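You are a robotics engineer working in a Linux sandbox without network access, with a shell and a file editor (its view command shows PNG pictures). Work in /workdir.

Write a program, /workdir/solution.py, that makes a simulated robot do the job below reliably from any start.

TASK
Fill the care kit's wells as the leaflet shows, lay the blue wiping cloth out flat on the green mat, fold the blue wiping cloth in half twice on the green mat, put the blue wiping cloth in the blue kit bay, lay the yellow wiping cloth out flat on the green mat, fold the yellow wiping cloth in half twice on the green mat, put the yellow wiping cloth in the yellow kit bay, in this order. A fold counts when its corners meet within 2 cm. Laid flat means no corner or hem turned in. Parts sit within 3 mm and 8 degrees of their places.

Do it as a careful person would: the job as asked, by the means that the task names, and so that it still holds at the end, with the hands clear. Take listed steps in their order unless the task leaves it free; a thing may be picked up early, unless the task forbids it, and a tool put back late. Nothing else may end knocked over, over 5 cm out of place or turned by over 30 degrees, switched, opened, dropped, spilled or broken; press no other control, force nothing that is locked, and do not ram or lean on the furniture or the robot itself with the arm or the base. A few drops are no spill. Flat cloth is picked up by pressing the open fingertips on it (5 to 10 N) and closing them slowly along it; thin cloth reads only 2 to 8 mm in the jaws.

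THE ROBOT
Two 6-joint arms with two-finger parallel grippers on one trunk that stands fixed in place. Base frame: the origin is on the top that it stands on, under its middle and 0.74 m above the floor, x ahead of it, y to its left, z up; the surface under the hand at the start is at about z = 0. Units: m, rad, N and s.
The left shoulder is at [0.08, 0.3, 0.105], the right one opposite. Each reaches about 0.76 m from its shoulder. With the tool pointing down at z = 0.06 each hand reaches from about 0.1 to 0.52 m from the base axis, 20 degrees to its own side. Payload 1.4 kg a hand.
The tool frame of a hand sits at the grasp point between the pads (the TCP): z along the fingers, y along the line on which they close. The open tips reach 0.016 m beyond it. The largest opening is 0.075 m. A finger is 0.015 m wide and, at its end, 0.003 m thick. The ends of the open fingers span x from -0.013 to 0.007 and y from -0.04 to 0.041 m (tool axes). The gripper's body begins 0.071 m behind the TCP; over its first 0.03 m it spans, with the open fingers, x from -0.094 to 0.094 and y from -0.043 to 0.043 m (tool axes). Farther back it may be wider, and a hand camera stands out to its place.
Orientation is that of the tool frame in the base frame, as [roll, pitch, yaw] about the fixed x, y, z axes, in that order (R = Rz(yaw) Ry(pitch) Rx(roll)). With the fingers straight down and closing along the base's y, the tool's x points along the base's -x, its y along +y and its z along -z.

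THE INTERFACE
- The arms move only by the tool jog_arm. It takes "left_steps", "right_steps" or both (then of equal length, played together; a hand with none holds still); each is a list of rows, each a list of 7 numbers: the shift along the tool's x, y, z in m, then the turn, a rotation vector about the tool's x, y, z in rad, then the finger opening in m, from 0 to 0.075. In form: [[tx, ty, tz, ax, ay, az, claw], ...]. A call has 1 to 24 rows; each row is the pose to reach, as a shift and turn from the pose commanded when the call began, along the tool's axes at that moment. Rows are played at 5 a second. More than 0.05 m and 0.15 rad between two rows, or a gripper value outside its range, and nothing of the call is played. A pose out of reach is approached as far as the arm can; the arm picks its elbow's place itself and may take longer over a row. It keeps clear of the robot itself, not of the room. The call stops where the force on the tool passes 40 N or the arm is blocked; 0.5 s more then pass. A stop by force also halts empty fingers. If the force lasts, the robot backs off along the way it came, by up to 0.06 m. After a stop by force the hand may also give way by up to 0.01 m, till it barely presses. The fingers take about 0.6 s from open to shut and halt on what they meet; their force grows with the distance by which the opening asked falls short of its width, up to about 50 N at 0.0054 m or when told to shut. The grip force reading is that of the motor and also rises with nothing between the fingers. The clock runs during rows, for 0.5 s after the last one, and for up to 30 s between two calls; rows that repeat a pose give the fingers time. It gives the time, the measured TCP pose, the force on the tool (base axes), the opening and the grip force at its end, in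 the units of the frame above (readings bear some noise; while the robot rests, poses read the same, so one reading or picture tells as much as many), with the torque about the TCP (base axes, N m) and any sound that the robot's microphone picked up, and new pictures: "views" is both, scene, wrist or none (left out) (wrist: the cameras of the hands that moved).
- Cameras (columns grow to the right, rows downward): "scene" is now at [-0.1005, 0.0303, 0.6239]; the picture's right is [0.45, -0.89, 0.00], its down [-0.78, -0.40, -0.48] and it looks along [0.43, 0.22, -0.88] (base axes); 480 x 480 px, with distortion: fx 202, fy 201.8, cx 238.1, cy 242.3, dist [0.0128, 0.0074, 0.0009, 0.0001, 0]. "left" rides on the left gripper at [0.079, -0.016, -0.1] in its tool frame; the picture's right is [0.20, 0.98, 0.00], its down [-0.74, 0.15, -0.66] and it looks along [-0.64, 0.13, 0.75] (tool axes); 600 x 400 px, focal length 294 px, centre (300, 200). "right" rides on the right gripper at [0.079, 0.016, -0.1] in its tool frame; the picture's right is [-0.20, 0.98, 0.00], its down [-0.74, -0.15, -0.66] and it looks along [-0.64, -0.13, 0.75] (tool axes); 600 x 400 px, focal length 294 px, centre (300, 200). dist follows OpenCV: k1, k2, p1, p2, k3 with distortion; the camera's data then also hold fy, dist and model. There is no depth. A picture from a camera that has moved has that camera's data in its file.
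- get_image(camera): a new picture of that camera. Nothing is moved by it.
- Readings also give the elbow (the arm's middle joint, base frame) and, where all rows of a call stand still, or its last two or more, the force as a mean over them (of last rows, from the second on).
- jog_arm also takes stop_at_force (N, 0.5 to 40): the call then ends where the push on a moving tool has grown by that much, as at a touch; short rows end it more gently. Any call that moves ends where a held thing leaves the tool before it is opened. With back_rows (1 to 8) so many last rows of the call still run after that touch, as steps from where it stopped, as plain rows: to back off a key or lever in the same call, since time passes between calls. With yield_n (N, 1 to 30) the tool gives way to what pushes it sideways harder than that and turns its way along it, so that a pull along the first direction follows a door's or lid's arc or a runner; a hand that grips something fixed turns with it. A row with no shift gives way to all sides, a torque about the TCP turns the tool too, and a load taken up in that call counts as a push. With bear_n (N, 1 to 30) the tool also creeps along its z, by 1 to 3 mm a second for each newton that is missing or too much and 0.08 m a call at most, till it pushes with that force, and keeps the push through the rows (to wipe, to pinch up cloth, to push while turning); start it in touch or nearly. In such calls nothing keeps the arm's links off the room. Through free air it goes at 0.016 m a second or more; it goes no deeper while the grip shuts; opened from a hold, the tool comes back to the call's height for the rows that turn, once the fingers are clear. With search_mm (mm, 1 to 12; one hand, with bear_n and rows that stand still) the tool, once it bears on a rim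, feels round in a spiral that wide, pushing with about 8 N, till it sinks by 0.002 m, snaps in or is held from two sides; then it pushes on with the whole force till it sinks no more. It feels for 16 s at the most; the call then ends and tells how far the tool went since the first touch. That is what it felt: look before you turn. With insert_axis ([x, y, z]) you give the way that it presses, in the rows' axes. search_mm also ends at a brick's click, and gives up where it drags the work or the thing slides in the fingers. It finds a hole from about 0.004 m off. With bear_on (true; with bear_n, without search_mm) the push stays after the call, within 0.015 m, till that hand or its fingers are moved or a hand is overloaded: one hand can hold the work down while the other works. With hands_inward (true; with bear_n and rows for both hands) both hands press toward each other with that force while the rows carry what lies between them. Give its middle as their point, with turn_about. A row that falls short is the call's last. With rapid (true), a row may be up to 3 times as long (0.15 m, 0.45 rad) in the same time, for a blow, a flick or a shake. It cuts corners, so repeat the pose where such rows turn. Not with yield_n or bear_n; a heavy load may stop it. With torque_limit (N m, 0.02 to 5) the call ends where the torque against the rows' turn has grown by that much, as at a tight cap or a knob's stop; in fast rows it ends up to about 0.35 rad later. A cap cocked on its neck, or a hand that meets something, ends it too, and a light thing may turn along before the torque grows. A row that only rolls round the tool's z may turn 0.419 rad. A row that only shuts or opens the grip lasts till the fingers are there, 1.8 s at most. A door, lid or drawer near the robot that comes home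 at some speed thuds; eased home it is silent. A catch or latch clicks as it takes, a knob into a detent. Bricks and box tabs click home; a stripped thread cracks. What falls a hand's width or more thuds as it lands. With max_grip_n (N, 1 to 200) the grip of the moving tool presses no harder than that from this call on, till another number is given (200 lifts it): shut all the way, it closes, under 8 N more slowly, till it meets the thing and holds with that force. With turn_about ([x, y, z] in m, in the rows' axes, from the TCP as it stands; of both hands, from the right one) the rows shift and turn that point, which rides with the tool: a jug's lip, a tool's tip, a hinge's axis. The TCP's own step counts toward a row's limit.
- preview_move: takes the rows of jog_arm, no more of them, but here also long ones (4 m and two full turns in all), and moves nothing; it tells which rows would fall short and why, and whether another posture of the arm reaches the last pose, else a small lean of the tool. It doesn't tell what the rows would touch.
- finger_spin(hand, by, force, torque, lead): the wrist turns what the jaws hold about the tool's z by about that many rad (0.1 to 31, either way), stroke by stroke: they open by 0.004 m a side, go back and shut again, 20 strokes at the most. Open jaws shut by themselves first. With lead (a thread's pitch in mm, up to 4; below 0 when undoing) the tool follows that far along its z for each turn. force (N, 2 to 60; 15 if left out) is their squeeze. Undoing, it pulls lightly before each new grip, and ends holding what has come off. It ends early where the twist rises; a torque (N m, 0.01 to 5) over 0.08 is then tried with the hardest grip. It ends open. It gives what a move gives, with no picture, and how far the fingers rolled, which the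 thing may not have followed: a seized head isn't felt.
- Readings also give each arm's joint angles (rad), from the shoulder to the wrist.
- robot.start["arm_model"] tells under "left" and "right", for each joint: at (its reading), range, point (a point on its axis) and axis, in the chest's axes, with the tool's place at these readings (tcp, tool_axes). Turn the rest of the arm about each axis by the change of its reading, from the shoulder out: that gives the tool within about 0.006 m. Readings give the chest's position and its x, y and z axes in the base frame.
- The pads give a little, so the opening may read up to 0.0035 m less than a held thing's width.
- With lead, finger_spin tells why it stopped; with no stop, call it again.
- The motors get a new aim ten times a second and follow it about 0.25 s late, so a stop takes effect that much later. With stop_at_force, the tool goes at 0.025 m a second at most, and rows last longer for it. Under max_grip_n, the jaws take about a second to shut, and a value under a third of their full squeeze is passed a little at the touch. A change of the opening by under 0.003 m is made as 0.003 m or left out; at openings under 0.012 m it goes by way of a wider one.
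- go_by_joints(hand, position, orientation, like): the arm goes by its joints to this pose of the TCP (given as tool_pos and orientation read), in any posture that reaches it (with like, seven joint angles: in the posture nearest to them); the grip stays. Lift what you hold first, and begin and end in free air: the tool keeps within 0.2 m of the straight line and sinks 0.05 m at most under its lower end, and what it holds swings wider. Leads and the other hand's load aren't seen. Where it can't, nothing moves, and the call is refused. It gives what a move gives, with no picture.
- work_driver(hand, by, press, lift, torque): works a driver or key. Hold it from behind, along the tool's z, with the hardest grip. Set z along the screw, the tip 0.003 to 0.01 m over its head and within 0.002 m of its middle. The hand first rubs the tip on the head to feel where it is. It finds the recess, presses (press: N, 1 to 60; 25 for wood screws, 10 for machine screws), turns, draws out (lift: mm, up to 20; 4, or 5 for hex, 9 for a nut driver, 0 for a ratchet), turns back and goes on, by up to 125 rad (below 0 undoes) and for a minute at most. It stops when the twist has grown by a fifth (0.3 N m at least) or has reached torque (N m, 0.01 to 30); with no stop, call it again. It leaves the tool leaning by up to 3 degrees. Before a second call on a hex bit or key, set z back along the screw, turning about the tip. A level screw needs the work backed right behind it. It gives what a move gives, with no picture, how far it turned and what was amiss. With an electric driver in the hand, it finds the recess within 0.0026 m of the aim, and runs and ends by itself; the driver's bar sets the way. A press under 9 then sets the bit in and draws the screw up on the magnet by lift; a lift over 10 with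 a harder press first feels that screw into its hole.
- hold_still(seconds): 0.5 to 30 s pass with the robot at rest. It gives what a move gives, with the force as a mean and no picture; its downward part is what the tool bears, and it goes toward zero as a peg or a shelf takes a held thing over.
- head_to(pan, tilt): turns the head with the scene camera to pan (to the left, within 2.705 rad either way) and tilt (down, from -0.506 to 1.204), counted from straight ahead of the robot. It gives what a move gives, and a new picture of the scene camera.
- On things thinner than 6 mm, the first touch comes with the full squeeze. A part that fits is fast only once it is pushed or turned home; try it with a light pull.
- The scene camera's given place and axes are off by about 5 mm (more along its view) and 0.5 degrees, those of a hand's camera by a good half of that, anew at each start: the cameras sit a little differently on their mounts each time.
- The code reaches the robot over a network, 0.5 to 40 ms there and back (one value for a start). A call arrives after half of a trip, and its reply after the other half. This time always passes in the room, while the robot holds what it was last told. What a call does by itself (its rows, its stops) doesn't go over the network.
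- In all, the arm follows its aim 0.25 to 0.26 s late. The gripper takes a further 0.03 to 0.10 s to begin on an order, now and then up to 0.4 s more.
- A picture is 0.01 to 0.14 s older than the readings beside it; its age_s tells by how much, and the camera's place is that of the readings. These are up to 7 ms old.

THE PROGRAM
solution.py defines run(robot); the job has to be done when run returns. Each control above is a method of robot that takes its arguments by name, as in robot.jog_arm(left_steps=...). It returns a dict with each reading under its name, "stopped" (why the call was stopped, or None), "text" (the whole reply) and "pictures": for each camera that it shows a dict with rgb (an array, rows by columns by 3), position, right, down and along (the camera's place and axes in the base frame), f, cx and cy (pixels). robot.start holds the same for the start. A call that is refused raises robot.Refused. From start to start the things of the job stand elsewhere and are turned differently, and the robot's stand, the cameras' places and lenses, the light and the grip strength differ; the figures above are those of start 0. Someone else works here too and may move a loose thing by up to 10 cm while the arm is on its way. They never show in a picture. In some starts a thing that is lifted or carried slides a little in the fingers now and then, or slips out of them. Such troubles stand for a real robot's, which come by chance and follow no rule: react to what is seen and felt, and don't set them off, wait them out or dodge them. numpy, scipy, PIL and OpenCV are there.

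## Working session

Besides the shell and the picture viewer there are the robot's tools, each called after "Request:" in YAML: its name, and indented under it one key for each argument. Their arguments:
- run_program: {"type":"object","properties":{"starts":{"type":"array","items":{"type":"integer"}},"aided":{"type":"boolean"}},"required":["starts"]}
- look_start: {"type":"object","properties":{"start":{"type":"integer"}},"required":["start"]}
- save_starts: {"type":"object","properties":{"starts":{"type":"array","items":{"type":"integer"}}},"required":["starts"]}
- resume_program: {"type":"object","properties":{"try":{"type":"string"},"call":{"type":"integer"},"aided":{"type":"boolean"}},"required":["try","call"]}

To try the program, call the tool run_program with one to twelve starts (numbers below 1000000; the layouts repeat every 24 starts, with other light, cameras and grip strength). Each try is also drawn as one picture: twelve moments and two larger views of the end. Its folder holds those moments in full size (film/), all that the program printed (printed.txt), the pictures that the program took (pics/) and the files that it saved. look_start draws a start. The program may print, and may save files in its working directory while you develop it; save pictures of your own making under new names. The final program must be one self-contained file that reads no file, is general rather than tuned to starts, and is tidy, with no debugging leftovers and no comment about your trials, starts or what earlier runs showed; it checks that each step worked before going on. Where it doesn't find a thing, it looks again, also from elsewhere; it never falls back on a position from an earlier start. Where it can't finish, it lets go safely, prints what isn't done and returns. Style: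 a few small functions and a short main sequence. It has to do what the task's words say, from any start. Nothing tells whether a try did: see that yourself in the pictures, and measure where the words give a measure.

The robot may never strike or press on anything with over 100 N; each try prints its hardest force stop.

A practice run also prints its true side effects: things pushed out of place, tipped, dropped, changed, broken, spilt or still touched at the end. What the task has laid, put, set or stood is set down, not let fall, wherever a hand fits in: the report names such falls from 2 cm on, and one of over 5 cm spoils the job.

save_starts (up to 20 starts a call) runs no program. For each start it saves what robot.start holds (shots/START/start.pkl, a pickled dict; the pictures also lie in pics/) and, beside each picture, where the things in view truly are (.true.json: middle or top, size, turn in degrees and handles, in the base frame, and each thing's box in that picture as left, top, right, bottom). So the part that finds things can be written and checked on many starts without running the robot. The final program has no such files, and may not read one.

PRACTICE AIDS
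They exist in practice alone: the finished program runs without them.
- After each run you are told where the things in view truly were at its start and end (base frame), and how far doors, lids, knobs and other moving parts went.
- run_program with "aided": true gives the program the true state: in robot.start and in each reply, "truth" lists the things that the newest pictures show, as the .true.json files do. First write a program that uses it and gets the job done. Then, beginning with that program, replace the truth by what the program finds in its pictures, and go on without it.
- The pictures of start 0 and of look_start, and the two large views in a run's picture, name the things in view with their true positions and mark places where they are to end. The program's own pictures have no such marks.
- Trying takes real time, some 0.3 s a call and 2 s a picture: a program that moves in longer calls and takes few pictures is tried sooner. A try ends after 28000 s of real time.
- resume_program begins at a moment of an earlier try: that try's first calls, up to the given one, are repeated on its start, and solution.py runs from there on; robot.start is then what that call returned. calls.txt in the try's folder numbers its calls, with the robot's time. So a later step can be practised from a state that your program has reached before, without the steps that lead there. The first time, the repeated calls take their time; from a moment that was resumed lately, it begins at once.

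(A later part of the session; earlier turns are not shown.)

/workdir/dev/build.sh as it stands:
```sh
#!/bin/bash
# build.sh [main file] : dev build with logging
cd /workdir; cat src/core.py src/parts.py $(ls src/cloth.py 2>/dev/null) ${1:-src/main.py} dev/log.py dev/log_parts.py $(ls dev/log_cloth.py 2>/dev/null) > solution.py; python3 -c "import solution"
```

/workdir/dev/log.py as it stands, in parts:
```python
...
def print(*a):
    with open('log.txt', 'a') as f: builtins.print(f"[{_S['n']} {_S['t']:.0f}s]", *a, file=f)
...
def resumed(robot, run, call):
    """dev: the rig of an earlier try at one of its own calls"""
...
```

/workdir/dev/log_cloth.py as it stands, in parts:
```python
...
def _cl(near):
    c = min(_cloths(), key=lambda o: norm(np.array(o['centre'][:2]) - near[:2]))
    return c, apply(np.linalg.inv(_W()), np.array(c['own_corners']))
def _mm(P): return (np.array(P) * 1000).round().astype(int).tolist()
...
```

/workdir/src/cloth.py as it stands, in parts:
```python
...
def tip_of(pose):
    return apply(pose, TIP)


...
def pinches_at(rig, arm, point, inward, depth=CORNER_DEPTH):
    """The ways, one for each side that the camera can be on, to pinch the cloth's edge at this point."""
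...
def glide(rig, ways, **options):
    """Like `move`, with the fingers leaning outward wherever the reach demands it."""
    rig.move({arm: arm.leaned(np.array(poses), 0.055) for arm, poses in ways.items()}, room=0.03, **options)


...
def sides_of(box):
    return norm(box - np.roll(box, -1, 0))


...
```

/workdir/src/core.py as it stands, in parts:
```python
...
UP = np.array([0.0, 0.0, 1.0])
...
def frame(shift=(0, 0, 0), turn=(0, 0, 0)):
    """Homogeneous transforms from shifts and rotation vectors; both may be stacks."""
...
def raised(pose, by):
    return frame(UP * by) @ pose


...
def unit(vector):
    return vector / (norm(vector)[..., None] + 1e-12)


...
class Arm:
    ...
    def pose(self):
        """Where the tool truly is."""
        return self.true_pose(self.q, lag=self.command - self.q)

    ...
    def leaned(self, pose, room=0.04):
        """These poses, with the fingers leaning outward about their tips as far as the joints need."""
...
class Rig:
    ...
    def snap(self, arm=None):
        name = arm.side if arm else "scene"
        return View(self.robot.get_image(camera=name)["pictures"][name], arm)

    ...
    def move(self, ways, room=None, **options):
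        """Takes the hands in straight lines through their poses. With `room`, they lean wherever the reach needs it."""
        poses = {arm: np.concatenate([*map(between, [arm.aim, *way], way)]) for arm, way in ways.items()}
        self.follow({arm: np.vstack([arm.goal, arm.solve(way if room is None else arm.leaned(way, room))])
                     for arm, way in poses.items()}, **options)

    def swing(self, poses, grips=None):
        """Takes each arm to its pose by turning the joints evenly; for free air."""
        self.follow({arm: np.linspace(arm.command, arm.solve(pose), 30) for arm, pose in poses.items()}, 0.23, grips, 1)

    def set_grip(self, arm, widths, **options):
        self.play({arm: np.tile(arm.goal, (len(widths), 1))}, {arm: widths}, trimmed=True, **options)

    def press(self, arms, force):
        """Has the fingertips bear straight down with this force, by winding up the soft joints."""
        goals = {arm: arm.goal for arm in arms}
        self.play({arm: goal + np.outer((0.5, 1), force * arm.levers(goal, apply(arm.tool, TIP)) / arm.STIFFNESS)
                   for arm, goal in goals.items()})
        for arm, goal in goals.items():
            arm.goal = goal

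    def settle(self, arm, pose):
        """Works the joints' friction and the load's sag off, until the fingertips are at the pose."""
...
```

```bash
cd /workdir && cat dev/m_c9.py dev/pv.py dev/m_c8.py dev/m_c6.py; cat dev/dry.py dev/tops.sh dev/crops.py; cat runs/024_start1/printed.txt; ls runs/024_start1 | head -50; nproc; free -g
```

```text
def run(robot):
    rig = resumed(robot, '018_start1', 263); L, R = rig.arms
    rig.snap(); P = _cl(np.array((.38, .22)))[1]
    for i, depth in ((1, .03), (2, .03), (0, .03), (3, .03), (1, .024), (2, .024), (1, .038), (2, .038)):
        inw = unit((P.mean(0) - P[i]) * [1, 1, 0])
        try:
            way = min(pinches_at(rig, L, P[i] - .001 * inw, inw, depth), key=lambda w: w.cost)
            _pinch(rig, {L: way}); rig.snap(L); rig.snap(); Q = _cl(np.array((.38, .22)))[1]
            print(i, depth, 'w', L.width, 'in tool', _mm(apply(np.linalg.inv(L.pose), Q[i]) - TIP), 'tip in', _mm((tip_of(L.pose) - P[i]) @ inw), 'others', _mm((Q - P) @ inw))
            low = raised(L.aim, -.007)
            glide(rig, {L: [frame(inw * .05 + UP * .08) @ low]}, rest=10); glide(rig, {L: [low]})
        except Trouble as t: print(i, depth, t)
        _release(rig, {L: -inw}); rig.snap(L); rig.snap(); N = _cl(np.array((.38, .22)))[1]
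        print('    back', _mm((N - P)[:, :2]), 'z', _mm(N[:, 2]), 'sides', _mm(sides_of(N))); P = N


def pinch_v(rig, spots, depth, gap, slide, roll, force=7, rows=6):
    """spots: arm -> (edge point, inward dir, yaw). slide: 1 inner fixed, -1 outer fixed; roll>0: outer finger lower"""
    poses = {}; depth /= 1000; gap /= 1000; opening = depth + gap; roll = np.radians(roll)
    for arm, (p, inw, yaw) in spots.items():
        tip = p + inw * (depth - gap) / 2; tip[2] = floor_height(rig, tip) + opening / 2 * np.sin(roll)
        ps = frame(tip, np.cross(inw, UP) * roll) @ hand_pose(0 * UP, yaw, np.radians(np.arange(0, 40.)))
        poses[arm] = ps[(np.minimum(arm.room(ps), arm.room(raised(ps, .02))) > .06).argmax()]
    rig.swing({arm: arm.leaned(raised(pose, 0.05)) for arm, pose in poses.items()}, dict.fromkeys(poses, opening))
    glide(rig, {arm: [pose] for arm, pose in poses.items()}, speed=0.1)
    rig.press(poses, force)
    widths = np.r_[np.arange(opening, 0.0119, -.004)[1:], 0, 0, 0, 0]; true = np.r_[widths[:-4], .008, .004, .003, .003]
    rig.play({arm: arm.solve(frame(np.outer(opening - true, (slide * spots[arm][1] - UP * np.sin(roll)) / 2)) @ pose)
              for arm, pose in poses.items()}, dict.fromkeys(poses, widths), trimmed=True)


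def run(robot):
    rig = resumed(robot, '019_start1', 284); L, R = rig.arms
    for i, out, yaw in ((0, unit(np.array((1., .3, 0))), -1.2), (3, unit(np.array((1., -1, 0))), .78)):
        rig.snap(); P = _cl(np.array((.38, .22)))[1]; p = P[i] * [1, 1, 0] + (0, 0, .002) - .002 * out
        pose = L.leaned(hand_pose(p, yaw, 0), .08)
        rig.swing({L: L.leaned(raised(pose, .06))}, {L: 0}); glide(rig, {L: [pose]}, speed=.08); rig.press([L], 4); rig.snap(L); rig.snap(); _rep('pressing')
        glide(rig, {L: [raised(pose, .06)]}, speed=.08); rig.snap(L); rig.snap(); _rep('pressed')
    box = in_order(rig, rectangle_of(sight_cloth(rig, BLUE, np.array([.39, .23, 0])))[0])
    global release
    rel = release
    def release(rig, o, *a):
        rig.snap(rig.left); rig.snap(); _rep('before release', tip_of(L.aim)); rel(rig, o, *a); rig.snap(rig.left)
    _after(None, 'pinch', lambda *a: (rig.snap(rig.left), rig.snap(), _rep('pinched'), print([_mm(tip_of(m.pose)) for m in rig.arms])))
    fold_along(rig, box)
    box = in_order(rig, rectangle_of(sight_cloth(rig, BLUE, np.array([.39, .16, 0])))[0])
    put_in_bay(rig, BLUE, box)
    overlook(rig, np.array([.4, .555, 0])); _rep('end', (.4, .55))


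def run(robot):
    rig = resumed(robot, '018_start1', 263)
    box = in_order(rig, np.array([[155, 87, 4], [456, 79, 4], [461, 370, 4], [172, 384, 4]]) / 1000 + [[.006, .006, 0], [0, 0, 0], [0, 0, 0], [0, 0, 0]])
    rig.snap(); _rep('before')
    global release
    rel = release
    def release(rig, o):
        rig.snap(rig.left); rig.snap(rig.right); rig.snap(); _rep('before release'); rel(rig, o); rig.snap(rig.left); rig.snap(rig.right)
    _after(None, 'pinch', lambda *a: (rig.snap(rig.left), rig.snap(rig.right), rig.snap(), _rep('pinched'), print([_mm(tip_of(m.pose)) for m in rig.arms])))
    fold_across(rig, box)
    sight_cloth(rig, BLUE, np.array([.39, .23, 0]))
"""dry run of solution.py on a mock robot (perfect tracking, grey pictures). args: run whose last truth is used"""
import sys,os,pickle,numpy as np
sys.path.insert(0,'/workdir'); os.makedirs('/tmp/dry_start1',exist_ok=True); os.chdir('/tmp/dry_start1'); open('log.txt','w')
import solution as S
start=pickle.load(open('/workdir/shots/1/start.pkl','rb'))
views=pickle.load(open(f'/workdir/runs/{sys.argv[1] if len(sys.argv)>1 else "010_start1"}/dev.pkl','rb'))['views']
truth=[v['truth'] for v in views if v['truth'] and sum(o['name']=='wiping cloth' for o in v['truth'])==2][-1]
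class Refused(Exception): pass
class R:
    start=start; Refused=Refused; t=0
    def reply(s,**k): return dict(time=R.t,stopped=None,text='',truth=truth,**k)
    def head_to(s,**k): return s.reply()
    def hold_still(s,**k): return s.reply()
    def get_image(s,camera):
        p=dict(start['pictures'][camera]); p['rgb']=p['rgb']*0+150; return s.reply(pictures={camera:p})
    def jog_arm(s,**k):
        out={}
        for a in S._S['rig'].arms:
            q,w=a.q,a.width
            if a.side+'_steps' in k:
                rows=np.array(k[a.side+'_steps']); P=S.frame(rows[:,:3],rows[:,3:6]); st=np.linalg.inv(np.r_[[np.eye(4)],P[:-1]])@P; m=3 if k.get('rapid') else 1
                if S.norm(st[:,:3,3]).max()>.05*m or S.norm(S.turn_of(st)).max()>.15*m: raise Refused('row too long')
                q=a.inverse(a.chain(a.command)[-1]@a.tool@P[-1]); w=max(rows[-1,6],.003); n=len(rows)
            out.update({a.side+'_joint angles':np.insert(q,2,0),a.side+'_gripper_width':w,a.side+'_ft_force':[0]*3,a.side+'_ft_torque':[0]*3,a.side+'_tool_pos':[0]*3})
        R.t+=n/5+.5
        return s.reply(**out)
O=iter(pickle.load(open('/workdir/tmp/outlines.pkl','rb'))[int(os.environ.get('FROM',0)):]); S.sight_cloth=lambda rig,*a,**k:(S.overlook(rig,np.array([.33,.24,0])),next(O))[1]
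S.run(R()); L=open('log.txt').read().split('\n'); print('\n'.join(l[:200] for l in (L[-14:] if any('Traceback' in l for l in L) else L[-40:])))
#!/bin/bash
# tops.sh RUNGLOB [cols] [scale]: montage of the top-down debug pictures
cd /workdir; python3 dev/mont.py tmp/a.png ${2:-4} ${3:-1} $(ls runs/$1*/top_*.png)
"""crops.py cols scale files: crops around the fingertips -> tmp/a.png"""
import sys,cv2,numpy as np,os
cols=int(sys.argv[1]); s=float(sys.argv[2]); ims=[]
for f in sys.argv[3:]:
    im=cv2.resize(cv2.imread(f)[0:240,160:440],None,fx=s,fy=s,interpolation=cv2.INTER_CUBIC); cv2.putText(im,os.path.basename(f)[:5],(2,12),0,.4,(0,0,255),1); ims.append(im)
ims+=[ims[0]*0]*(-len(ims)%cols)
cv2.imwrite('/workdir/tmp/a.png',np.vstack([np.hstack(ims[i:i+cols]) for i in range(0,len(ims),cols)]))
calls.txt
dev.pkl
film
film.png
log.txt
pics
printed.txt
solution.py
2
               total        used        free      shared  buff/cache   available
Mem:               3           0           3           0           0           3
Swap:              0           0           0
```

```bash
cd /workdir
cat runs/024_start1/log.txt | cut -c1-250; cat runs/021_start1/log.txt | cut -c1-250; ls runs/021_start1/pics runs/021_start1 runs/019_start1/pics; cat dev/off.py dev/mont.py
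```

```text
[274 398s] 1 0.03 w 0.0022 in tool [1, 1, 1] tip in 30 others [0, 28, 0, 0]
[281 408s]     back [[0, 0], [-10, -15], [0, 0], [0, 0]] z [16, 3, 3, 6] sides [279, 278, 286, 283]
[289 426s] 2 0.03 the left hand holds no cloth
[294 431s]     back [[0, 0], [0, 0], [1, -1], [0, 0]] z [16, 3, 3, 6] sides [279, 279, 287, 283]
[304 447s] 0 0.03 w 0.0022 in tool [-8, 0, -13] tip in 28 others [28, 0, -4, -3]
[311 456s]     back [[2, 1], [0, 0], [-2, 3], [1, 5]] z [7, 3, 3, 6] sides [277, 276, 284, 279]
[321 468s] 3 0.03 w 0.0018 in tool [0, -1, -5] tip in 27 others [0, 0, 0, 25]
[328 477s]     back [[0, 0], [0, 0], [0, 0], [2, 2]] z [7, 3, 3, 3] sides [277, 276, 282, 277]
[338 494s] 1 0.024 w 0.0029 in tool [1, 1, 0] tip in 22 others [0, 21, 0, 0]
[345 503s]     back [[0, 0], [-7, -2], [0, 0], [0, 0]] z [7, 3, 3, 3] sides [270, 274, 282, 277]
[353 515s] 2 0.024 the left hand holds no cloth
[358 520s]     back [[0, 0], [0, 0], [0, 0], [0, 0]] z [7, 3, 3, 3] sides [270, 274, 282, 277]
[368 536s] 1 0.038 w 0.0029 in tool [3, -6, 6] tip in 36 others [-3, 42, -1, 0]
[375 545s]     back [[2, 2], [-32, -21], [1, 1], [0, 0]] z [9, 4, 3, 3] sides [240, 255, 283, 279]
[385 562s] 2 0.038 w 0.0014 in tool [11, -13, 1] tip in 38 others [-1, -1, 26, -2]
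[392 572s]     back [[1, 0], [0, -1], [-20, 7], [2, -1]] z [10, 3, 3, 3] sides [240, 245, 260, 280]
[392 572s] END real 436 cpu 3 pics 29
[290 415s] pressing [[477, 354, 2], [437, 374, 3], [439, 89, 3], [459, 81, 12]] sides [45, 285, 23, 274] open 0.55 top 0.018 
[293 416s] pressed [[482, 355, 3], [437, 374, 3], [439, 89, 3], [459, 81, 12]] sides [49, 285, 23, 275] open 0.55 top 0.017 
[299 423s] pressing [[482, 355, 3], [437, 374, 3], [439, 89, 3], [462, 79, 11]] sides [49, 285, 26, 277] open 0.55 top 0.017 
[302 424s] pressed [[482, 355, 3], [437, 374, 3], [439, 89, 3], [460, 81, 12]] sides [49, 285, 24, 275] open 0.55 top 0.017 
[306 427s] SIGHT v 11 area 0.54 stray 12.4 [[306, 85], [471, 70], [473, 367], [319, 385]] [166, 297, 156, 300]
[306 427s]   truth [[482, 355, 3], [437, 374, 3], [439, 89, 3], [460, 81, 12]] sides [49, 285, 24, 275] open 0.55 top 0.017 
[306 427s] PINCH [('left', [396, 366], 'yaw', -1, 'tilt', 1, 0.0)]
[311 442s]   widths [0.0022]
[313 442s] pinched [[469, 377, 25], [429, 369, 20], [437, 89, 3], [460, 96, 12]] sides [41, 281, 26, 281] open 0.51 top 0.034 
[313 442s] [[394, 355, 14], [359, -300, 198]]
[316 446s] before release [[470, 90, 33], [432, 102, 20], [438, 88, 3], [460, 96, 12]] sides [42, 23, 25, 24] open 0.26 top 0.068 
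[316 446s]   release at [[390, 100, 15]] aim [[389, 100, 8]] [0.0022]
[323 453s] SIGHT v 18 area 0.28 stray 16.8 [[311, 221], [307, 78], [471, 67], [475, 230]] [142, 164, 163, 165]
[323 453s]   truth [[472, 79, 21], [430, 89, 15], [438, 88, 3], [462, 94, 11]] sides [44, 14, 26, 21] open 0.28 top 0.046 
[323 453s] PINCH [('left', [393, 215], 'yaw', -2, 'tilt', 1, 0.0)]
[328 463s]   widths [0.0032]
[330 463s] pinched [[481, 98, 14], [437, 104, 13], [438, 88, 3], [464, 98, 11]] sides [44, 19, 29, 17] open 0.25 top 0.039 
[330 463s] [[389, 204, 14], [359, -300, 198]]
[335 474s] before release [[490, 484, 18], [455, 493, 17], [466, 492, 5], [475, 497, 12]] sides [36, 16, 12, 21] open 0.26 top 0.044 
[335 474s]   release at [[406, 608, 20]] aim [[402, 608, 12]] [0.0032]
[342 484s] end [[490, 487, 19], [455, 499, 17], [465, 492, 5], [475, 497, 12]] sides [37, 17, 13, 19] open 0.26 top 0.043 
[342 484s] END real 210 cpu 2 pics 26
runs/019_start1/pics:
304_left.json
304_left.png
305_scene.json
305_scene.png
311_left.json
311_left.png
312_right.json
312_right.png
313_scene.json
313_scene.png
315_left.json
315_left.png
316_right.json
316_right.png
317_scene.json
317_scene.png
320_left.json
320_left.png
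321_right.json
321_right.png
323_left.json
323_left.png
325_left.json
325_left.png

runs/021_start1:
calls.txt
dev.pkl
film
film.png
log.txt
pics
printed.txt
solution.py
top_0306.png
top_0323.png

runs/021_start1/pics:
329_left.json
329_left.png
330_scene.json
330_scene.png
334_left.json
334_left.png
335_scene.json
335_scene.png
337_left.json
337_left.png
338_scene.json
338_scene.png
339_scene.json
339_scene.png
343_left.json
343_left.png
344_scene.json
344_scene.png
346_left.json
346_left.png
347_scene.json
347_scene.png
349_left.json
349_left.png
351_left.json
351_left.png
357_left.json
357_left.png
358_scene.json
358_scene.png
360_left.json
360_left.png
361_scene.json
361_scene.png
364_left.json
364_left.png
366_left.json
366_left.png
368_left.json
368_left.png
374_left.json
374_left.png
375_scene.json
375_scene.png
379_left.json
379_left.png
380_scene.json
380_scene.png
383_left.json
383_left.png
385_left.json
385_left.png
387_left.json
387_left.png
"""offline helper: exec this; views(run) rebuilds the registered views of a dev run"""
import sys,glob,pickle,json,os,time
sys.path.insert(0,'/workdir/dev'); from viz import *
exec(''.join(open(f'/workdir/src/{n}.py').read() for n in ('core','parts','cloth') if os.path.exists(f'/workdir/src/{n}.py')))
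np.set_printoptions(suppress=True,linewidth=200,precision=3)
_D={}
def dev(run):
    if run not in _D: _D[run]=pickle.load(open(f'/workdir/runs/{run}/dev.pkl','rb'))
    return _D[run]
class FakeArm: base=np.array([.06,.3,0])
def getview(run,k):
    d=dev(run); m=d['views'][k]; k=m['k']
    fs=sorted(glob.glob(f'/workdir/runs/{run}/pics/*.png'),key=lambda f:int(os.path.basename(f).split('_')[0]))[-len(d['views']):]
    f=fs[k]; assert m['cam'] in f,(f,m['cam'])
    j=json.load(open(f[:-4]+'.json')); P=m['pose']
    pic=dict(rgb=cv2.imread(f)[...,::-1],f=m['focal'][0],fy=m['focal'][1],cx=m['centre'][0]+.5,cy=m['centre'][1]+.5,position=P[:3,3],right=P[:3,0],down=P[:3,1],along=P[:3,2])
    if 'dist' in j: pic['dist']=j['dist']
    v=View(pic); v.labels[np.unpackbits(m['hidden']).reshape(v.labels.shape)>0]=HIDDEN; v.meta=m; v.file=f
    class G: mat=m['mat']; tray=m['tray']; left=FakeArm
    v.rig=G; v.W=level(.335,.25)@np.linalg.inv(m['mat'])
    return v
def dots(im,px,c,s=1,r=1):
    for p in np.reshape(px,(-1,2)): cv2.circle(im,(int(round((p[0]+.5)*s-.5)),int(round((p[1]+.5)*s-.5))),r,c,-1)
def crop_part(v,part,pose,s=3,R=100):
    im=cv2.resize(v.rgb,None,fx=s,fy=s,interpolation=cv2.INTER_CUBIC).clip(0,255).astype(np.uint8); lb=cv2.resize(PAL[v.labels],None,fx=s,fy=s,interpolation=cv2.INTER_NEAREST)
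    pts,found,px,n=seek_edges(v,part,pose,3)
    dots(im,v.project(apply(pose,pts)),(255,0,0),s,2); dots(im,px,(0,255,255),s,2)
    c=v.project(apply(pose,UP*part.bands[-1][1]/2))*s
    return [cv2.getRectSubPix(i,(2*R*s*3//4,2*R*s*3//4),tuple(map(float,c))) for i in (im,lb)]
#!/usr/bin/env python3
"""mont.py out cols scale files..."""
import sys,os
from PIL import Image,ImageDraw
out,cols,sc,*fs=sys.argv[1:]; cols=int(cols); sc=float(sc)
ims=[Image.open(f).convert('RGB') for f in fs]; ims=[i.resize((int(i.width*sc),int(i.height*sc)),Image.LANCZOS) for i in ims]
w=max(i.width for i in ims);h=max(i.height for i in ims)
M=Image.new('RGB',(w*min(cols,len(ims)),h*((len(ims)+cols-1)//cols)))
for k,(i,f) in enumerate(zip(ims,fs)):
    ImageDraw.Draw(i).text((3,3),os.path.basename(f)[:-4],fill=(255,0,0)); M.paste(i,(w*(k%cols),h*(k//cols)))
M.save(out)
```

```bash
cd /workdir && P=runs/021_start1/pics; python3 dev/mont.py tmp/a.png 3 1 $P/329_left.png $P/334_left.png $P/337_left.png $P/351_left.png $P/357_left.png $P/360_left.png $P/364_left.png $P/368_left.png $P/387_left.png
```

```text
(no output)
```

View /workdir/tmp/a.png

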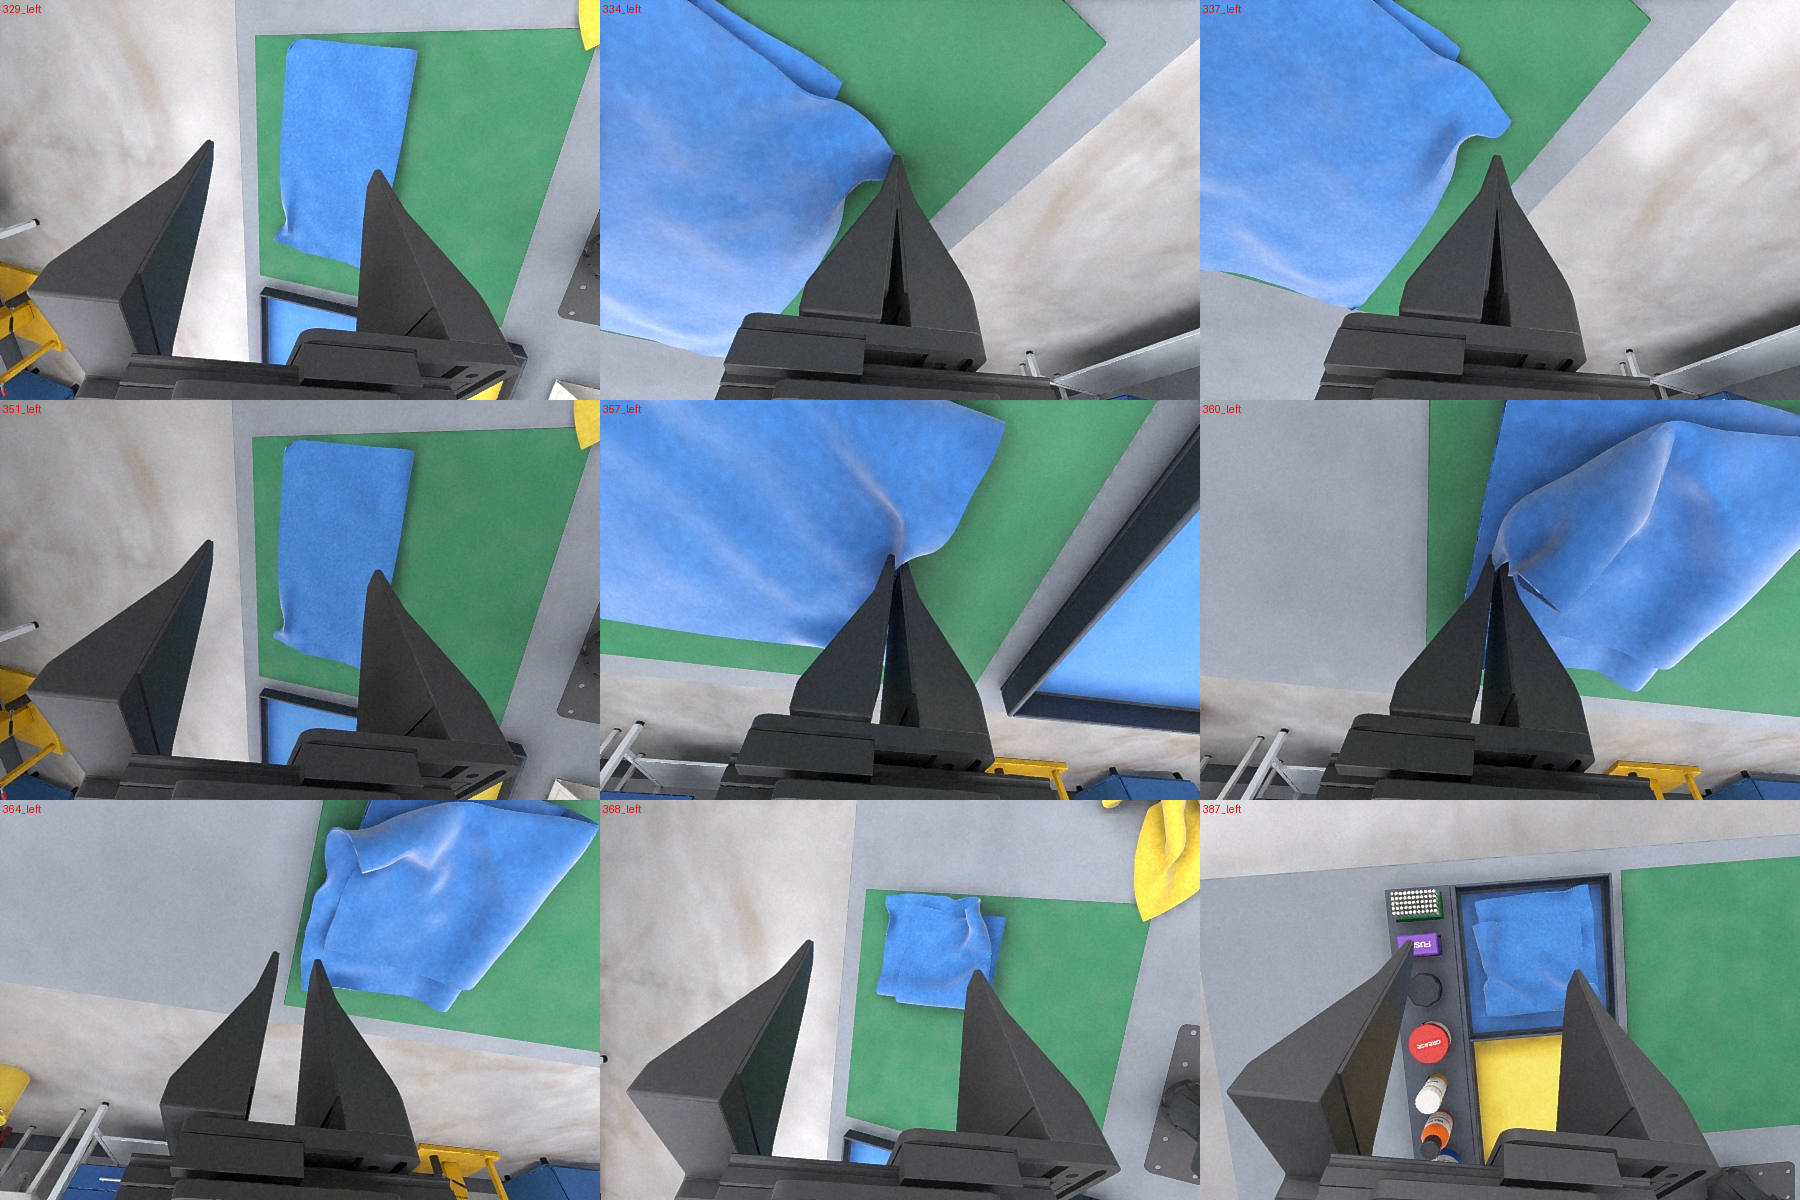

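```bash
cd /workdir && cat > dev/m_c10.py <<'E'


def run(robot):
    rig = resumed(robot, '018_start1', 263); L, R = rig.arms
    V = int(os.path.basename(os.getcwd())[:3]) - 25
    depth = (.014, .021, .03)[V]; gap = .008
    for i in (1, 2):
        rig.snap(); P = _cl(np.array((.38, .22)))[1]
        inw = unit((P.mean(0) - P[i]) * [1, 1, 0])
        way = min(pinches_at(rig, L, P[i] - .001 * inw, inw, depth), key=lambda w: w.cost)
        rig.swing({L: L.leaned(raised(way.pose, 0.06))}, {L: depth + gap})
        glide(rig, {L: [raised(way.pose, .005)]}, speed=0.09); rig.settle(L, raised(way.pose, .005))
        rig.move({L: [way.pose]}, speed=.05); rig.press([L], 7)
        for w in (None, *np.linspace(depth - .002, .012, 4)[-(1, 2, 4)[V]:], 0, 'lift'):
            try:
                if w == 'lift': glide(rig, {L: [frame(.02 * UP) @ way.pose]}, speed=.06)
                elif w is not None: rig.set_grip(L, [w] * (2 if w else 4))
            except Trouble as t: print(t)
            rig.snap(L); Q = _cl(np.array((.38, .22)))[1]
            print(i, 'w', L.width, 'corner in/up', _mm([(Q[i] - P[i]) @ inw, Q[i, 2]]), 'fingers in', _mm((tip_of(L.pose) - P[i]) @ inw + np.array([-.5, .5]) * L.width), 'side', _mm((tip_of(L.pose) - Q[i]) @ np.cross(UP, inw)), 'z', _mm(tip_of(L.pose)[2]), 'roll', np.degrees(L.pose[2, 1] * np.sign(L.pose[:3, 1] @ inw)).round(1), 'others', _mm((Q - P) @ inw))
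        glide(rig, {L: [frame(.004 * UP) @ way.pose]}, speed=.06); rig.set_grip(L, [.04] * 3); glide(rig, {L: [raised(way.pose, .04)]}); rig.snap(L); Q = _cl(np.array((.38, .22)))[1]
        print('  free', _mm([(Q[i] - P[i]) @ inw, Q[i, 2]]), _mm(sides_of(Q)))
E
dev/build.sh dev/m_c10.py && sed -i "s#/tmp/dry_start1#/tmp/'+os.environ.get('N','025')+'_start1#g" dev/dry.py && python3 dev/dry.py 018_start1 | tail -5
```

```text
[289 21s] 2 w 0.003 corner in/up [0, 3] fingers in [12, 15] side -1 z -20 roll 3.5 others [0, 0, 0, 0]
[291 22s] 2 w 0.003 corner in/up [0, 3] fingers in [1, 4] side 0 z 22 roll -0.0 others [0, 0, 0, 0]
[295 25s]   free [0, 3] [288, 293, 286, 283]
[295 25s] END real 0 cpu 1 pics 12
```

Request:
resume_program:
  try: "018_start1"
  call: 263
  aided: true

```text
start 1: the program ran to its end; ended at 417 s after 38 calls; force stops 0; side effects: none; picture: runs/025_start1/film.png
truly, at the start (base frame, m): cleaner bottle middle [0.227, 0.339, 0.057], turned 70.0 degrees; defoamer bottle middle [0.196, 0.184, 0.045], turned 86.0 degrees; test strip tube middle [0.369, 0.28, 0.039], turned 98.0 degrees; grease pot middle [0.315, 0.38, 0.024], turned 90.0 degrees; drain stopper middle [0.379, 0.145, 0.022], turned 88.0 degrees; fuse case middle [0.228, 0.254, 0.025], turned 106.0 degrees; hand brush middle [0.302, 0.147, 0.024], turned 74.0 degrees; wiping cloth middle [0.378, -0.049, 0.019], its own corners [[0.423, -0.158, 0.024], [0.366, -0.081, 0.001], [0.276, 0.072, 0.003], [0.41, -0.138, 0.039]], 25% lying open; green mat top [0.335, 0.25, 0.002], turned 90.0 degrees; blue kit bay top [0.412, 0.555, 0.004], turned 90.0 degrees; wiping cloth middle [0.166, -0.065, 0.016], its own corners [[0.281, -0.098, 0.003], [0.185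, -0.076, 0.001], [0.16, 0.085, 0.011], [0.046, -0.073, 0.003]], 30% lying open; yellow kit bay top [0.218, 0.555, 0.004], turned 90.0 degrees; care kit tray middle [0.315, 0.597, 0.012], turned 90.0 degrees
truly, at the end (base frame, m): cleaner bottle middle [0.153, 0.696, 0.059], turned 90.0 degrees; defoamer bottle middle [0.211, 0.697, 0.047], turned 116.0 degrees; test strip tube middle [0.261, 0.697, 0.041], turned 128.0 degrees; grease pot middle [0.32, 0.697, 0.026], turned 100.0 degrees; drain stopper middle [0.385, 0.697, 0.024], turned -172.0 degrees; fuse case middle [0.438, 0.697, 0.027], turned 90.0 degrees; hand brush middle [0.487, 0.697, 0.026], turned 90.0 degrees; wiping cloth middle [0.319, 0.229, 0.004], its own corners [[0.178, 0.377, 0.016], [0.468, 0.368, 0.008], [0.457, 0.075, 0.003], [0.172, 0.094, 0.006]], 99% lying open; green mat top [0.335, 0.25, 0.002], turned 90.0 degrees; blue kit bay top [0.412, 0.555, 0.004], turned 90.0 degrees; wiping cloth middle [0.166, -0.066, 0.016], its own corners [[0.281, -0.098, 0.003], [0.185, -0.076, 0.001], [0.158, 0.085, 0.003], [0.045, -0.073, 0.004]], 30% lying open; yellow kit bay top [0.218, 0.555, 0.004], turned 90.0 degrees
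```

Request:
resume_program:
  try: "018_start1"
  call: 263
  aided: true

```text
start 1: the program ran to its end; ended at 429 s after 42 calls; force stops 0; side effects: none; picture: runs/026_start1/film.png
truly, at the start (base frame, m): cleaner bottle middle [0.227, 0.339, 0.057], turned 70.0 degrees; defoamer bottle middle [0.196, 0.184, 0.045], turned 86.0 degrees; test strip tube middle [0.369, 0.28, 0.039], turned 98.0 degrees; grease pot middle [0.315, 0.38, 0.024], turned 90.0 degrees; drain stopper middle [0.379, 0.145, 0.022], turned 88.0 degrees; fuse case middle [0.228, 0.254, 0.025], turned 106.0 degrees; hand brush middle [0.302, 0.147, 0.024], turned 74.0 degrees; wiping cloth middle [0.378, -0.049, 0.019], its own corners [[0.423, -0.158, 0.024], [0.366, -0.081, 0.001], [0.276, 0.072, 0.003], [0.41, -0.138, 0.039]], 25% lying open; green mat top [0.335, 0.25, 0.002], turned 90.0 degrees; blue kit bay top [0.412, 0.555, 0.004], turned 90.0 degrees; wiping cloth middle [0.166, -0.065, 0.016], its own corners [[0.281, -0.098, 0.003], [0.185, -0.076, 0.001], [0.16, 0.085, 0.011], [0.046, -0.073, 0.003]], 30% lying open; yellow kit bay top [0.218, 0.555, 0.004], turned 90.0 degrees; care kit tray middle [0.315, 0.597, 0.012], turned 90.0 degrees
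truly, at the end (base frame, m): cleaner bottle middle [0.153, 0.696, 0.059], turned 90.0 degrees; defoamer bottle middle [0.211, 0.697, 0.047], turned 116.0 degrees; test strip tube middle [0.261, 0.697, 0.041], turned 128.0 degrees; grease pot middle [0.32, 0.697, 0.026], turned 100.0 degrees; drain stopper middle [0.385, 0.697, 0.024], turned -172.0 degrees; fuse case middle [0.438, 0.697, 0.027], turned 90.0 degrees; hand brush middle [0.487, 0.697, 0.026], turned 90.0 degrees; wiping cloth middle [0.321, 0.23, 0.004], its own corners [[0.18, 0.379, 0.016], [0.465, 0.364, 0.003], [0.459, 0.078, 0.003], [0.174, 0.094, 0.006]], 100% lying open; green mat top [0.335, 0.25, 0.002], turned 90.0 degrees; blue kit bay top [0.412, 0.555, 0.004], turned 90.0 degrees; wiping cloth middle [0.166, -0.066, 0.016], its own corners [[0.281, -0.098, 0.003], [0.185, -0.076, 0.001], [0.158, 0.085, 0.003], [0.045, -0.073, 0.004]], 30% lying open; yellow kit bay top [0.218, 0.555, 0.004], turned 90.0 degrees
```

Request:
resume_program:
  try: "018_start1"
  call: 263
  aided: true

```text
start 1: the program ran to its end; ended at 431 s after 46 calls; force stops 0; side effects: none; picture: runs/027_start1/film.png
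truly, at the start (base frame, m): cleaner bottle middle [0.227, 0.339, 0.057], turned 70.0 degrees; defoamer bottle middle [0.196, 0.184, 0.045], turned 86.0 degrees; test strip tube middle [0.369, 0.28, 0.039], turned 98.0 degrees; grease pot middle [0.315, 0.38, 0.024], turned 90.0 degrees; drain stopper middle [0.379, 0.145, 0.022], turned 88.0 degrees; fuse case middle [0.228, 0.254, 0.025], turned 106.0 degrees; hand brush middle [0.302, 0.147, 0.024], turned 74.0 degrees; wiping cloth middle [0.378, -0.049, 0.019], its own corners [[0.423, -0.158, 0.024], [0.366, -0.081, 0.001], [0.276, 0.072, 0.003], [0.41, -0.138, 0.039]], 25% lying open; green mat top [0.335, 0.25, 0.002], turned 90.0 degrees; blue kit bay top [0.412, 0.555, 0.004], turned 90.0 degrees; wiping cloth middle [0.166, -0.065, 0.016], its own corners [[0.281, -0.098, 0.003], [0.185, -0.076, 0.001], [0.16, 0.085, 0.011], [0.046, -0.073, 0.003]], 30% lying open; yellow kit bay top [0.218, 0.555, 0.004], turned 90.0 degrees; care kit tray middle [0.315, 0.597, 0.012], turned 90.0 degrees
truly, at the end (base frame, m): cleaner bottle middle [0.153, 0.696, 0.059], turned 90.0 degrees; defoamer bottle middle [0.211, 0.697, 0.047], turned 116.0 degrees; test strip tube middle [0.261, 0.697, 0.041], turned 128.0 degrees; grease pot middle [0.32, 0.697, 0.026], turned 100.0 degrees; drain stopper middle [0.385, 0.697, 0.024], turned -172.0 degrees; fuse case middle [0.438, 0.697, 0.027], turned 90.0 degrees; hand brush middle [0.487, 0.697, 0.026], turned 90.0 degrees; wiping cloth middle [0.331, 0.225, 0.004], its own corners [[0.191, 0.373, 0.019], [0.463, 0.359, 0.003], [0.47, 0.076, 0.014], [0.189, 0.093, 0.006]], 96% lying open; green mat top [0.335, 0.25, 0.002], turned 90.0 degrees; blue kit bay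 top [0.412, 0.555, 0.004], turned 90.0 degrees; wiping cloth middle [0.166, -0.066, 0.016], its own corners [[0.281, -0.098, 0.003], [0.185, -0.076, 0.001], [0.158, 0.085, 0.003], [0.045, -0.073, 0.004]], 30% lying open; yellow kit bay top [0.218, 0.555, 0.004], turned 90.0 degrees
```

```bash
cd /workdir && for r in 025 026 027; do cat runs/${r}_start1/log.txt | cut -c1-200; done; python3 dev/crops.py 8 0.85 runs/025_start1/pics/*left.png runs/026_start1/pics/*left.png runs/027_start1/pics/*left.png
```

```text
[273 395s] 1 w 0.022 corner in/up [0, 3] fingers in [-8, 14] side 1 z 2 roll 0.1 others [0, 0, 0, 0]
[275 396s] 1 w 0.0122 corner in/up [2, 3] fingers in [1, 13] side -1 z 2 roll 0.8 others [0, 2, 0, 0]
[277 398s] 1 w 0.0004 corner in/up [8, 5] fingers in [8, 8] side -1 z 3 roll 1.1 others [0, 8, 0, 0]
[279 399s] 1 w 0.0 corner in/up [6, 15] fingers in [6, 6] side -1 z 15 roll 0.8 others [0, 6, 0, 0]
[283 402s]   free [-1, 8] [290, 293, 286, 283]
[291 410s] 2 w 0.022 corner in/up [0, 3] fingers in [-8, 14] side -2 z 2 roll -0.1 others [0, 0, 0, 0]
[293 411s] 2 w 0.0122 corner in/up [2, 3] fingers in [1, 14] side 0 z 2 roll 1.1 others [0, 0, 2, 0]
[295 413s] 2 w 0.0 corner in/up [4, 2] fingers in [9, 9] side 2 z 2 roll 1.5 others [0, 0, 4, 0]
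[297 414s] 2 w 0.0 corner in/up [0, 3] fingers in [4, 4] side 1 z 19 roll 0.5 others [0, 0, 0, 0]
[301 417s]   free [0, 3] [290, 293, 286, 283]
[301 417s] END real 76 cpu 1 pics 12
[271 394s] 1 w 0.0288 corner in/up [-1, 3] fingers in [-7, 21] side 0 z 2 roll 0.1 others [0, -1, 0, 0]
[273 400s] 1 w 0.0148 corner in/up [8, 3] fingers in [5, 20] side -1 z 2 roll 1.3 others [0, 8, 0, 0]
[275 401s] 1 w 0.0119 corner in/up [10, 3] fingers in [8, 20] side 0 z 2 roll 1.6 others [0, 10, 0, 0]
[277 402s] 1 w 0.0014 corner in/up [17, 3] fingers in [16, 17] side -1 z 3 roll 2.1 others [0, 17, 0, 0]
[279 404s] 1 w 0.0014 corner in/up [11, 17] fingers in [10, 11] side 0 z 17 roll 0.9 others [-1, 11, -4, -1]
[283 407s]   free [3, 3] [286, 287, 288, 284]
[293 416s] 2 w 0.0284 corner in/up [0, 3] fingers in [-8, 21] side 0 z 2 roll 0.0 others [0, 0, 0, 0]
[295 417s] 2 w 0.0148 corner in/up [6, 3] fingers in [5, 20] side 1 z 2 roll 1.4 others [0, 0, 6, 0]
[297 418s] 2 w 0.0119 corner in/up [9, 3] fingers in [8, 20] side 1 z 2 roll 1.7 others [0, 0, 9, 0]
[299 424s] 2 w 0.0018 corner in/up [13, 3] fingers in [12, 14] side 2 z 2 roll 1.4 others [0, 0, 13, -1]
[301 426s] 2 w 0.0 corner in/up [1, 3] fingers in [8, 8] side 0 z 19 roll 0.5 others [0, 0, 1, -1]
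[305 429s]   free [1, 3] [286, 286, 285, 285]
[305 429s] END real 88 cpu 1 pics 14
[270 393s] 1 w 0.0382 corner in/up [-1, 3] fingers in [-8, 30] side 1 z 2 roll 0.2 others [0, -1, 0, 0]
[272 399s] 1 w 0.0284 corner in/up [4, 3] fingers in [1, 29] side 0 z 2 roll 0.9 others [0, 4, 0, 0]
[274 400s] 1 w 0.0223 corner in/up [9, 3] fingers in [6, 29] side 0 z 2 roll 1.5 others [0, 9, 0, 0]
[276 402s] 1 w 0.0166 corner in/up [13, 3] fingers in [11, 27] side -1 z 2 roll 1.8 others [0, 13, 0, 0]
[278 403s] 1 w 0.0115 corner in/up [17, 3] fingers in [15, 26] side 0 z 2 roll 2.0 others [0, 17, 0, 0]
[280 404s] 1 w 0.0022 corner in/up [25, 3] fingers in [23, 25] side -2 z 2 roll 2.9 others [0, 25, 0, 0]
[282 405s] 1 w 0.0022 corner in/up [16, 16] fingers in [15, 18] side -1 z 16 roll 1.6 others [-4, 16, -7, -4]
[286 408s]   free [8, 3] [281, 278, 285, 283]
[293 416s] 2 w 0.0371 corner in/up [0, 3] fingers in [-8, 29] side 0 z 3 roll 0.0 others [0, 0, 0, 0]
[295 417s] 2 w 0.0281 corner in/up [2, 3] fingers in [1, 29] side 0 z 2 roll 0.9 others [0, 0, 2, 0]
[297 418s] 2 w 0.0209 corner in/up [9, 3] fingers in [7, 28] side 1 z 2 roll 1.6 others [0, 0, 9, 0]
[299 419s] 2 w 0.0162 corner in/up [13, 4] fingers in [11, 28] side 0 z 2 roll 1.8 others [0, 0, 13, 0]
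[301 420s] 2 w 0.0112 corner in/up [19, 5] fingers in [16, 27] side 1 z 2 roll 2.1 others [0, 0, 19, 0]
[303 426s] 2 w 0.0022 corner in/up [24, 15] fingers in [24, 26] side -3 z 2 roll 2.8 others [0, 0, 24, -1]
[305 427s] 2 w 0.0022 corner in/up [14, 31] fingers in [14, 16] side -4 z 20 roll 0.8 others [-9, 0, 14, -9]
[309 431s]   free [-10, 14] [273, 283, 282, 280]
[309 431s] END real 124 cpu 1 pics 18
```

View /workdir/tmp/a.png

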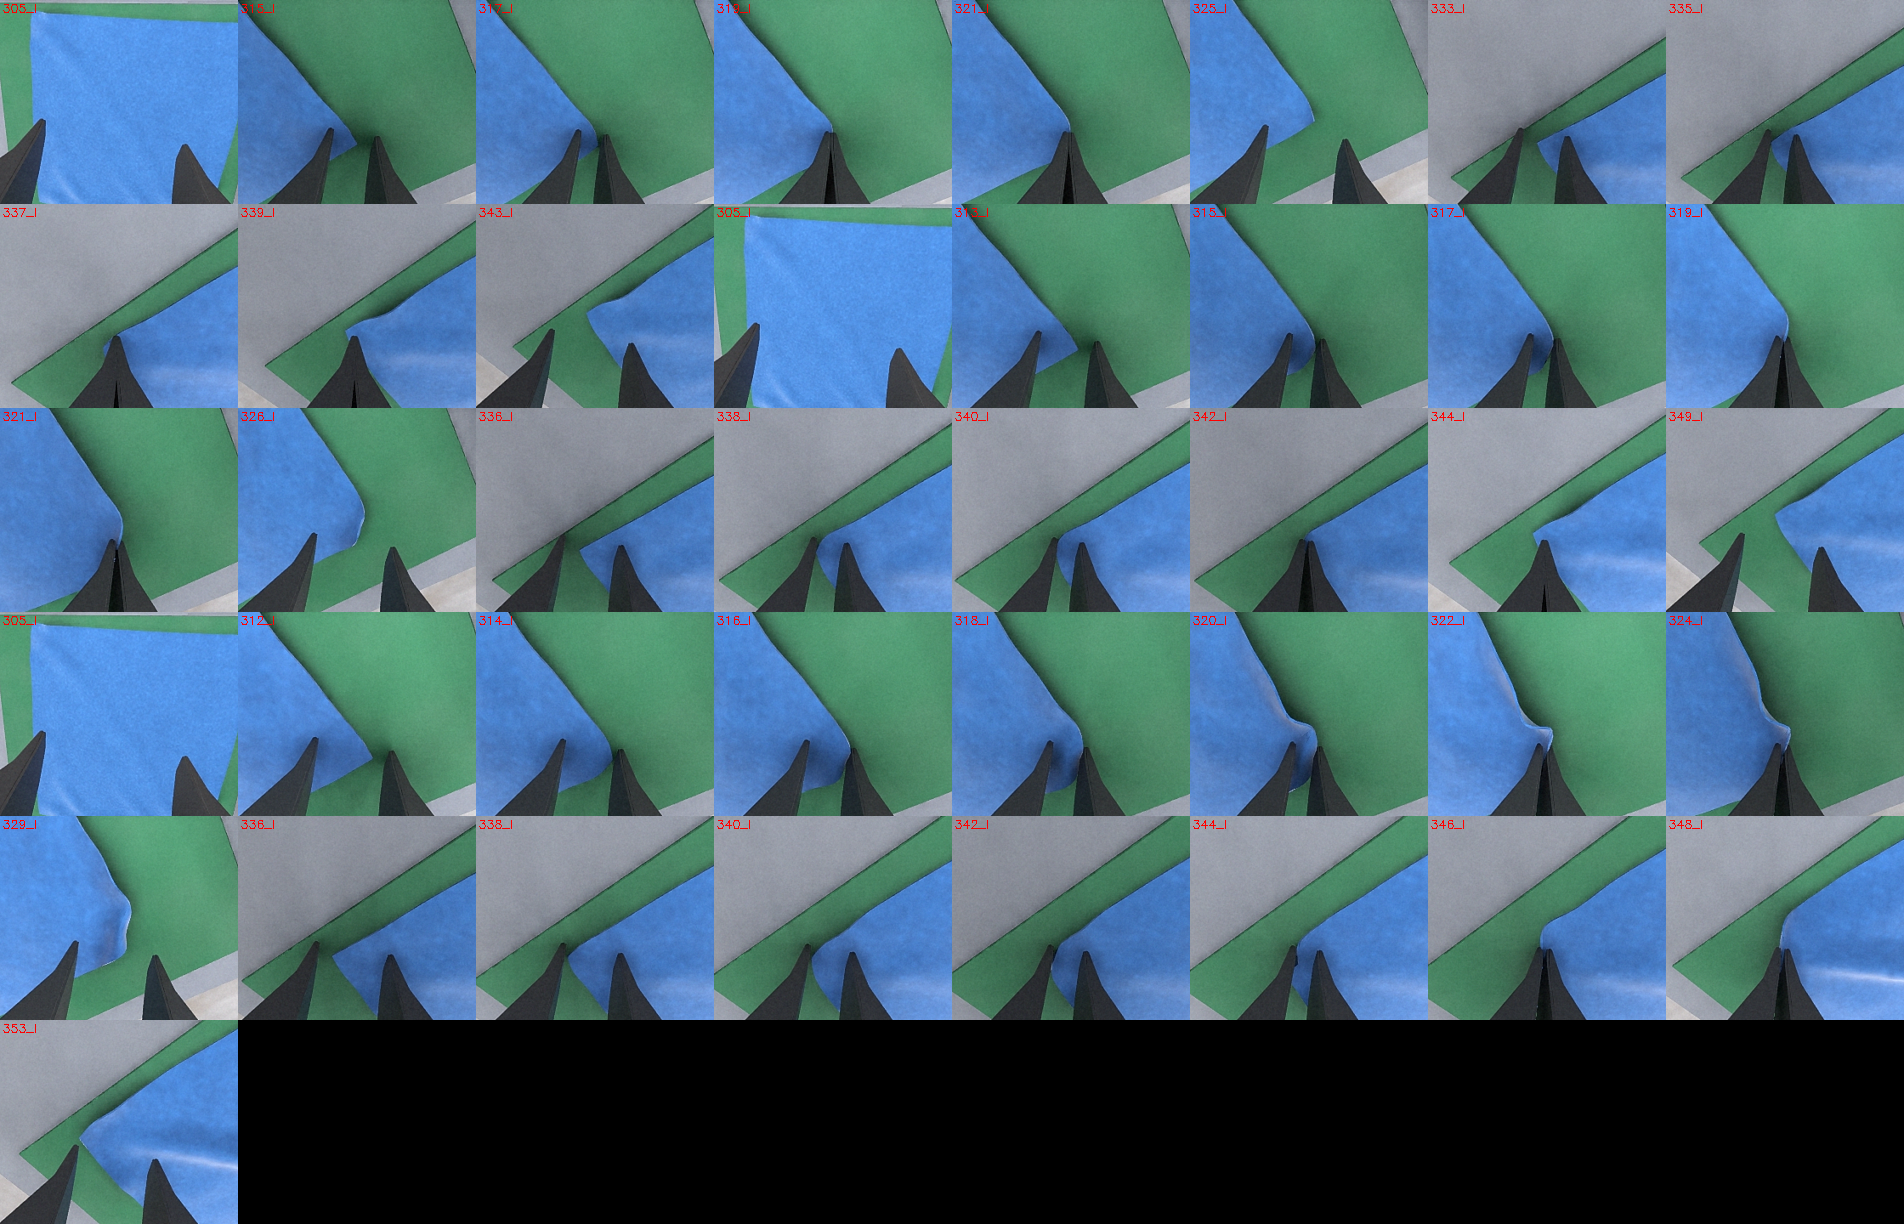

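```bash
cd /workdir
cat > dev/m_c10.py <<'E'


def run(robot):
    rig = resumed(robot, '018_start1', 263); L, R = rig.arms
    V = int(os.path.basename(os.getcwd())[:3]) - 28
    depth = (.017, .024, .032)[V]; gap = .008
    for i, j, k in ((1, 0, 2), (2, 3, 1)):
        rig.snap(); P = _cl(np.array((.38, .22)))[1]
        inw = unit((P[j] - P[i]) * [1, 1, 0]); along = unit((P[k] - P[i]) * [1, 1, 0])
        if V == 1: inw, along = along, inw
        way = min(pinches_at(rig, L, P[i] - .001 * inw + .009 * along, inw, depth), key=lambda w: w.cost); print('cost', way.cost, way.inward @ inw)
        rig.swing({L: L.leaned(raised(way.pose, 0.06))}, {L: depth + gap})
        glide(rig, {L: [raised(way.pose, .005)]}, speed=0.09); rig.settle(L, raised(way.pose, .005))
        rig.move({L: [way.pose]}, speed=.05); rig.press([L], 7)
        for w in (None, *np.linspace(depth - .002, .012, 3)[-(1, 2, 3)[V]:], 0, 'lift'):
            try:
                if w == 'lift': here = frame((tip_of(L.pose) - tip_of(way.pose)) * [1, 1, 0]) @ way.pose; glide(rig, {L: [frame(.02 * UP) @ here]}, speed=.06)
                elif w is not None: rig.set_grip(L, [w] * (2 if w else 4))
            except Trouble as t: print(t)
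            rig.snap(L); Q = _cl(np.array((.38, .22)))[1]
            print(i, 'w', L.width, 'corner in/up', _mm([(Q[i] - P[i]) @ inw, Q[i, 2]]), 'fingers in', _mm((tip_of(L.pose) - P[i]) @ inw + np.array([-.5, .5]) * L.width), 'side', _mm((tip_of(L.pose) - Q[i]) @ along), 'z', _mm(tip_of(L.pose)[2]), 'others', _mm((Q - P) @ inw))
        glide(rig, {L: [frame(.004 * UP) @ here]}, speed=.06); rig.set_grip(L, [.04] * 3); glide(rig, {L: [raised(here, .04)]}); rig.snap(L); Q = _cl(np.array((.38, .22)))[1]
        print('  free', _mm([(Q[i] - P[i]) @ inw, Q[i, 2]]), _mm(sides_of(Q)))
E
dev/build.sh dev/m_c10.py && N=028 python3 dev/dry.py 018_start1 | grep -E "cost|Trace"
```

```text
[264 0s] cost 0.000213232193850696 0.9999999999965298
[280 11s] cost 0.000213232193850696 0.9999999999964994
```

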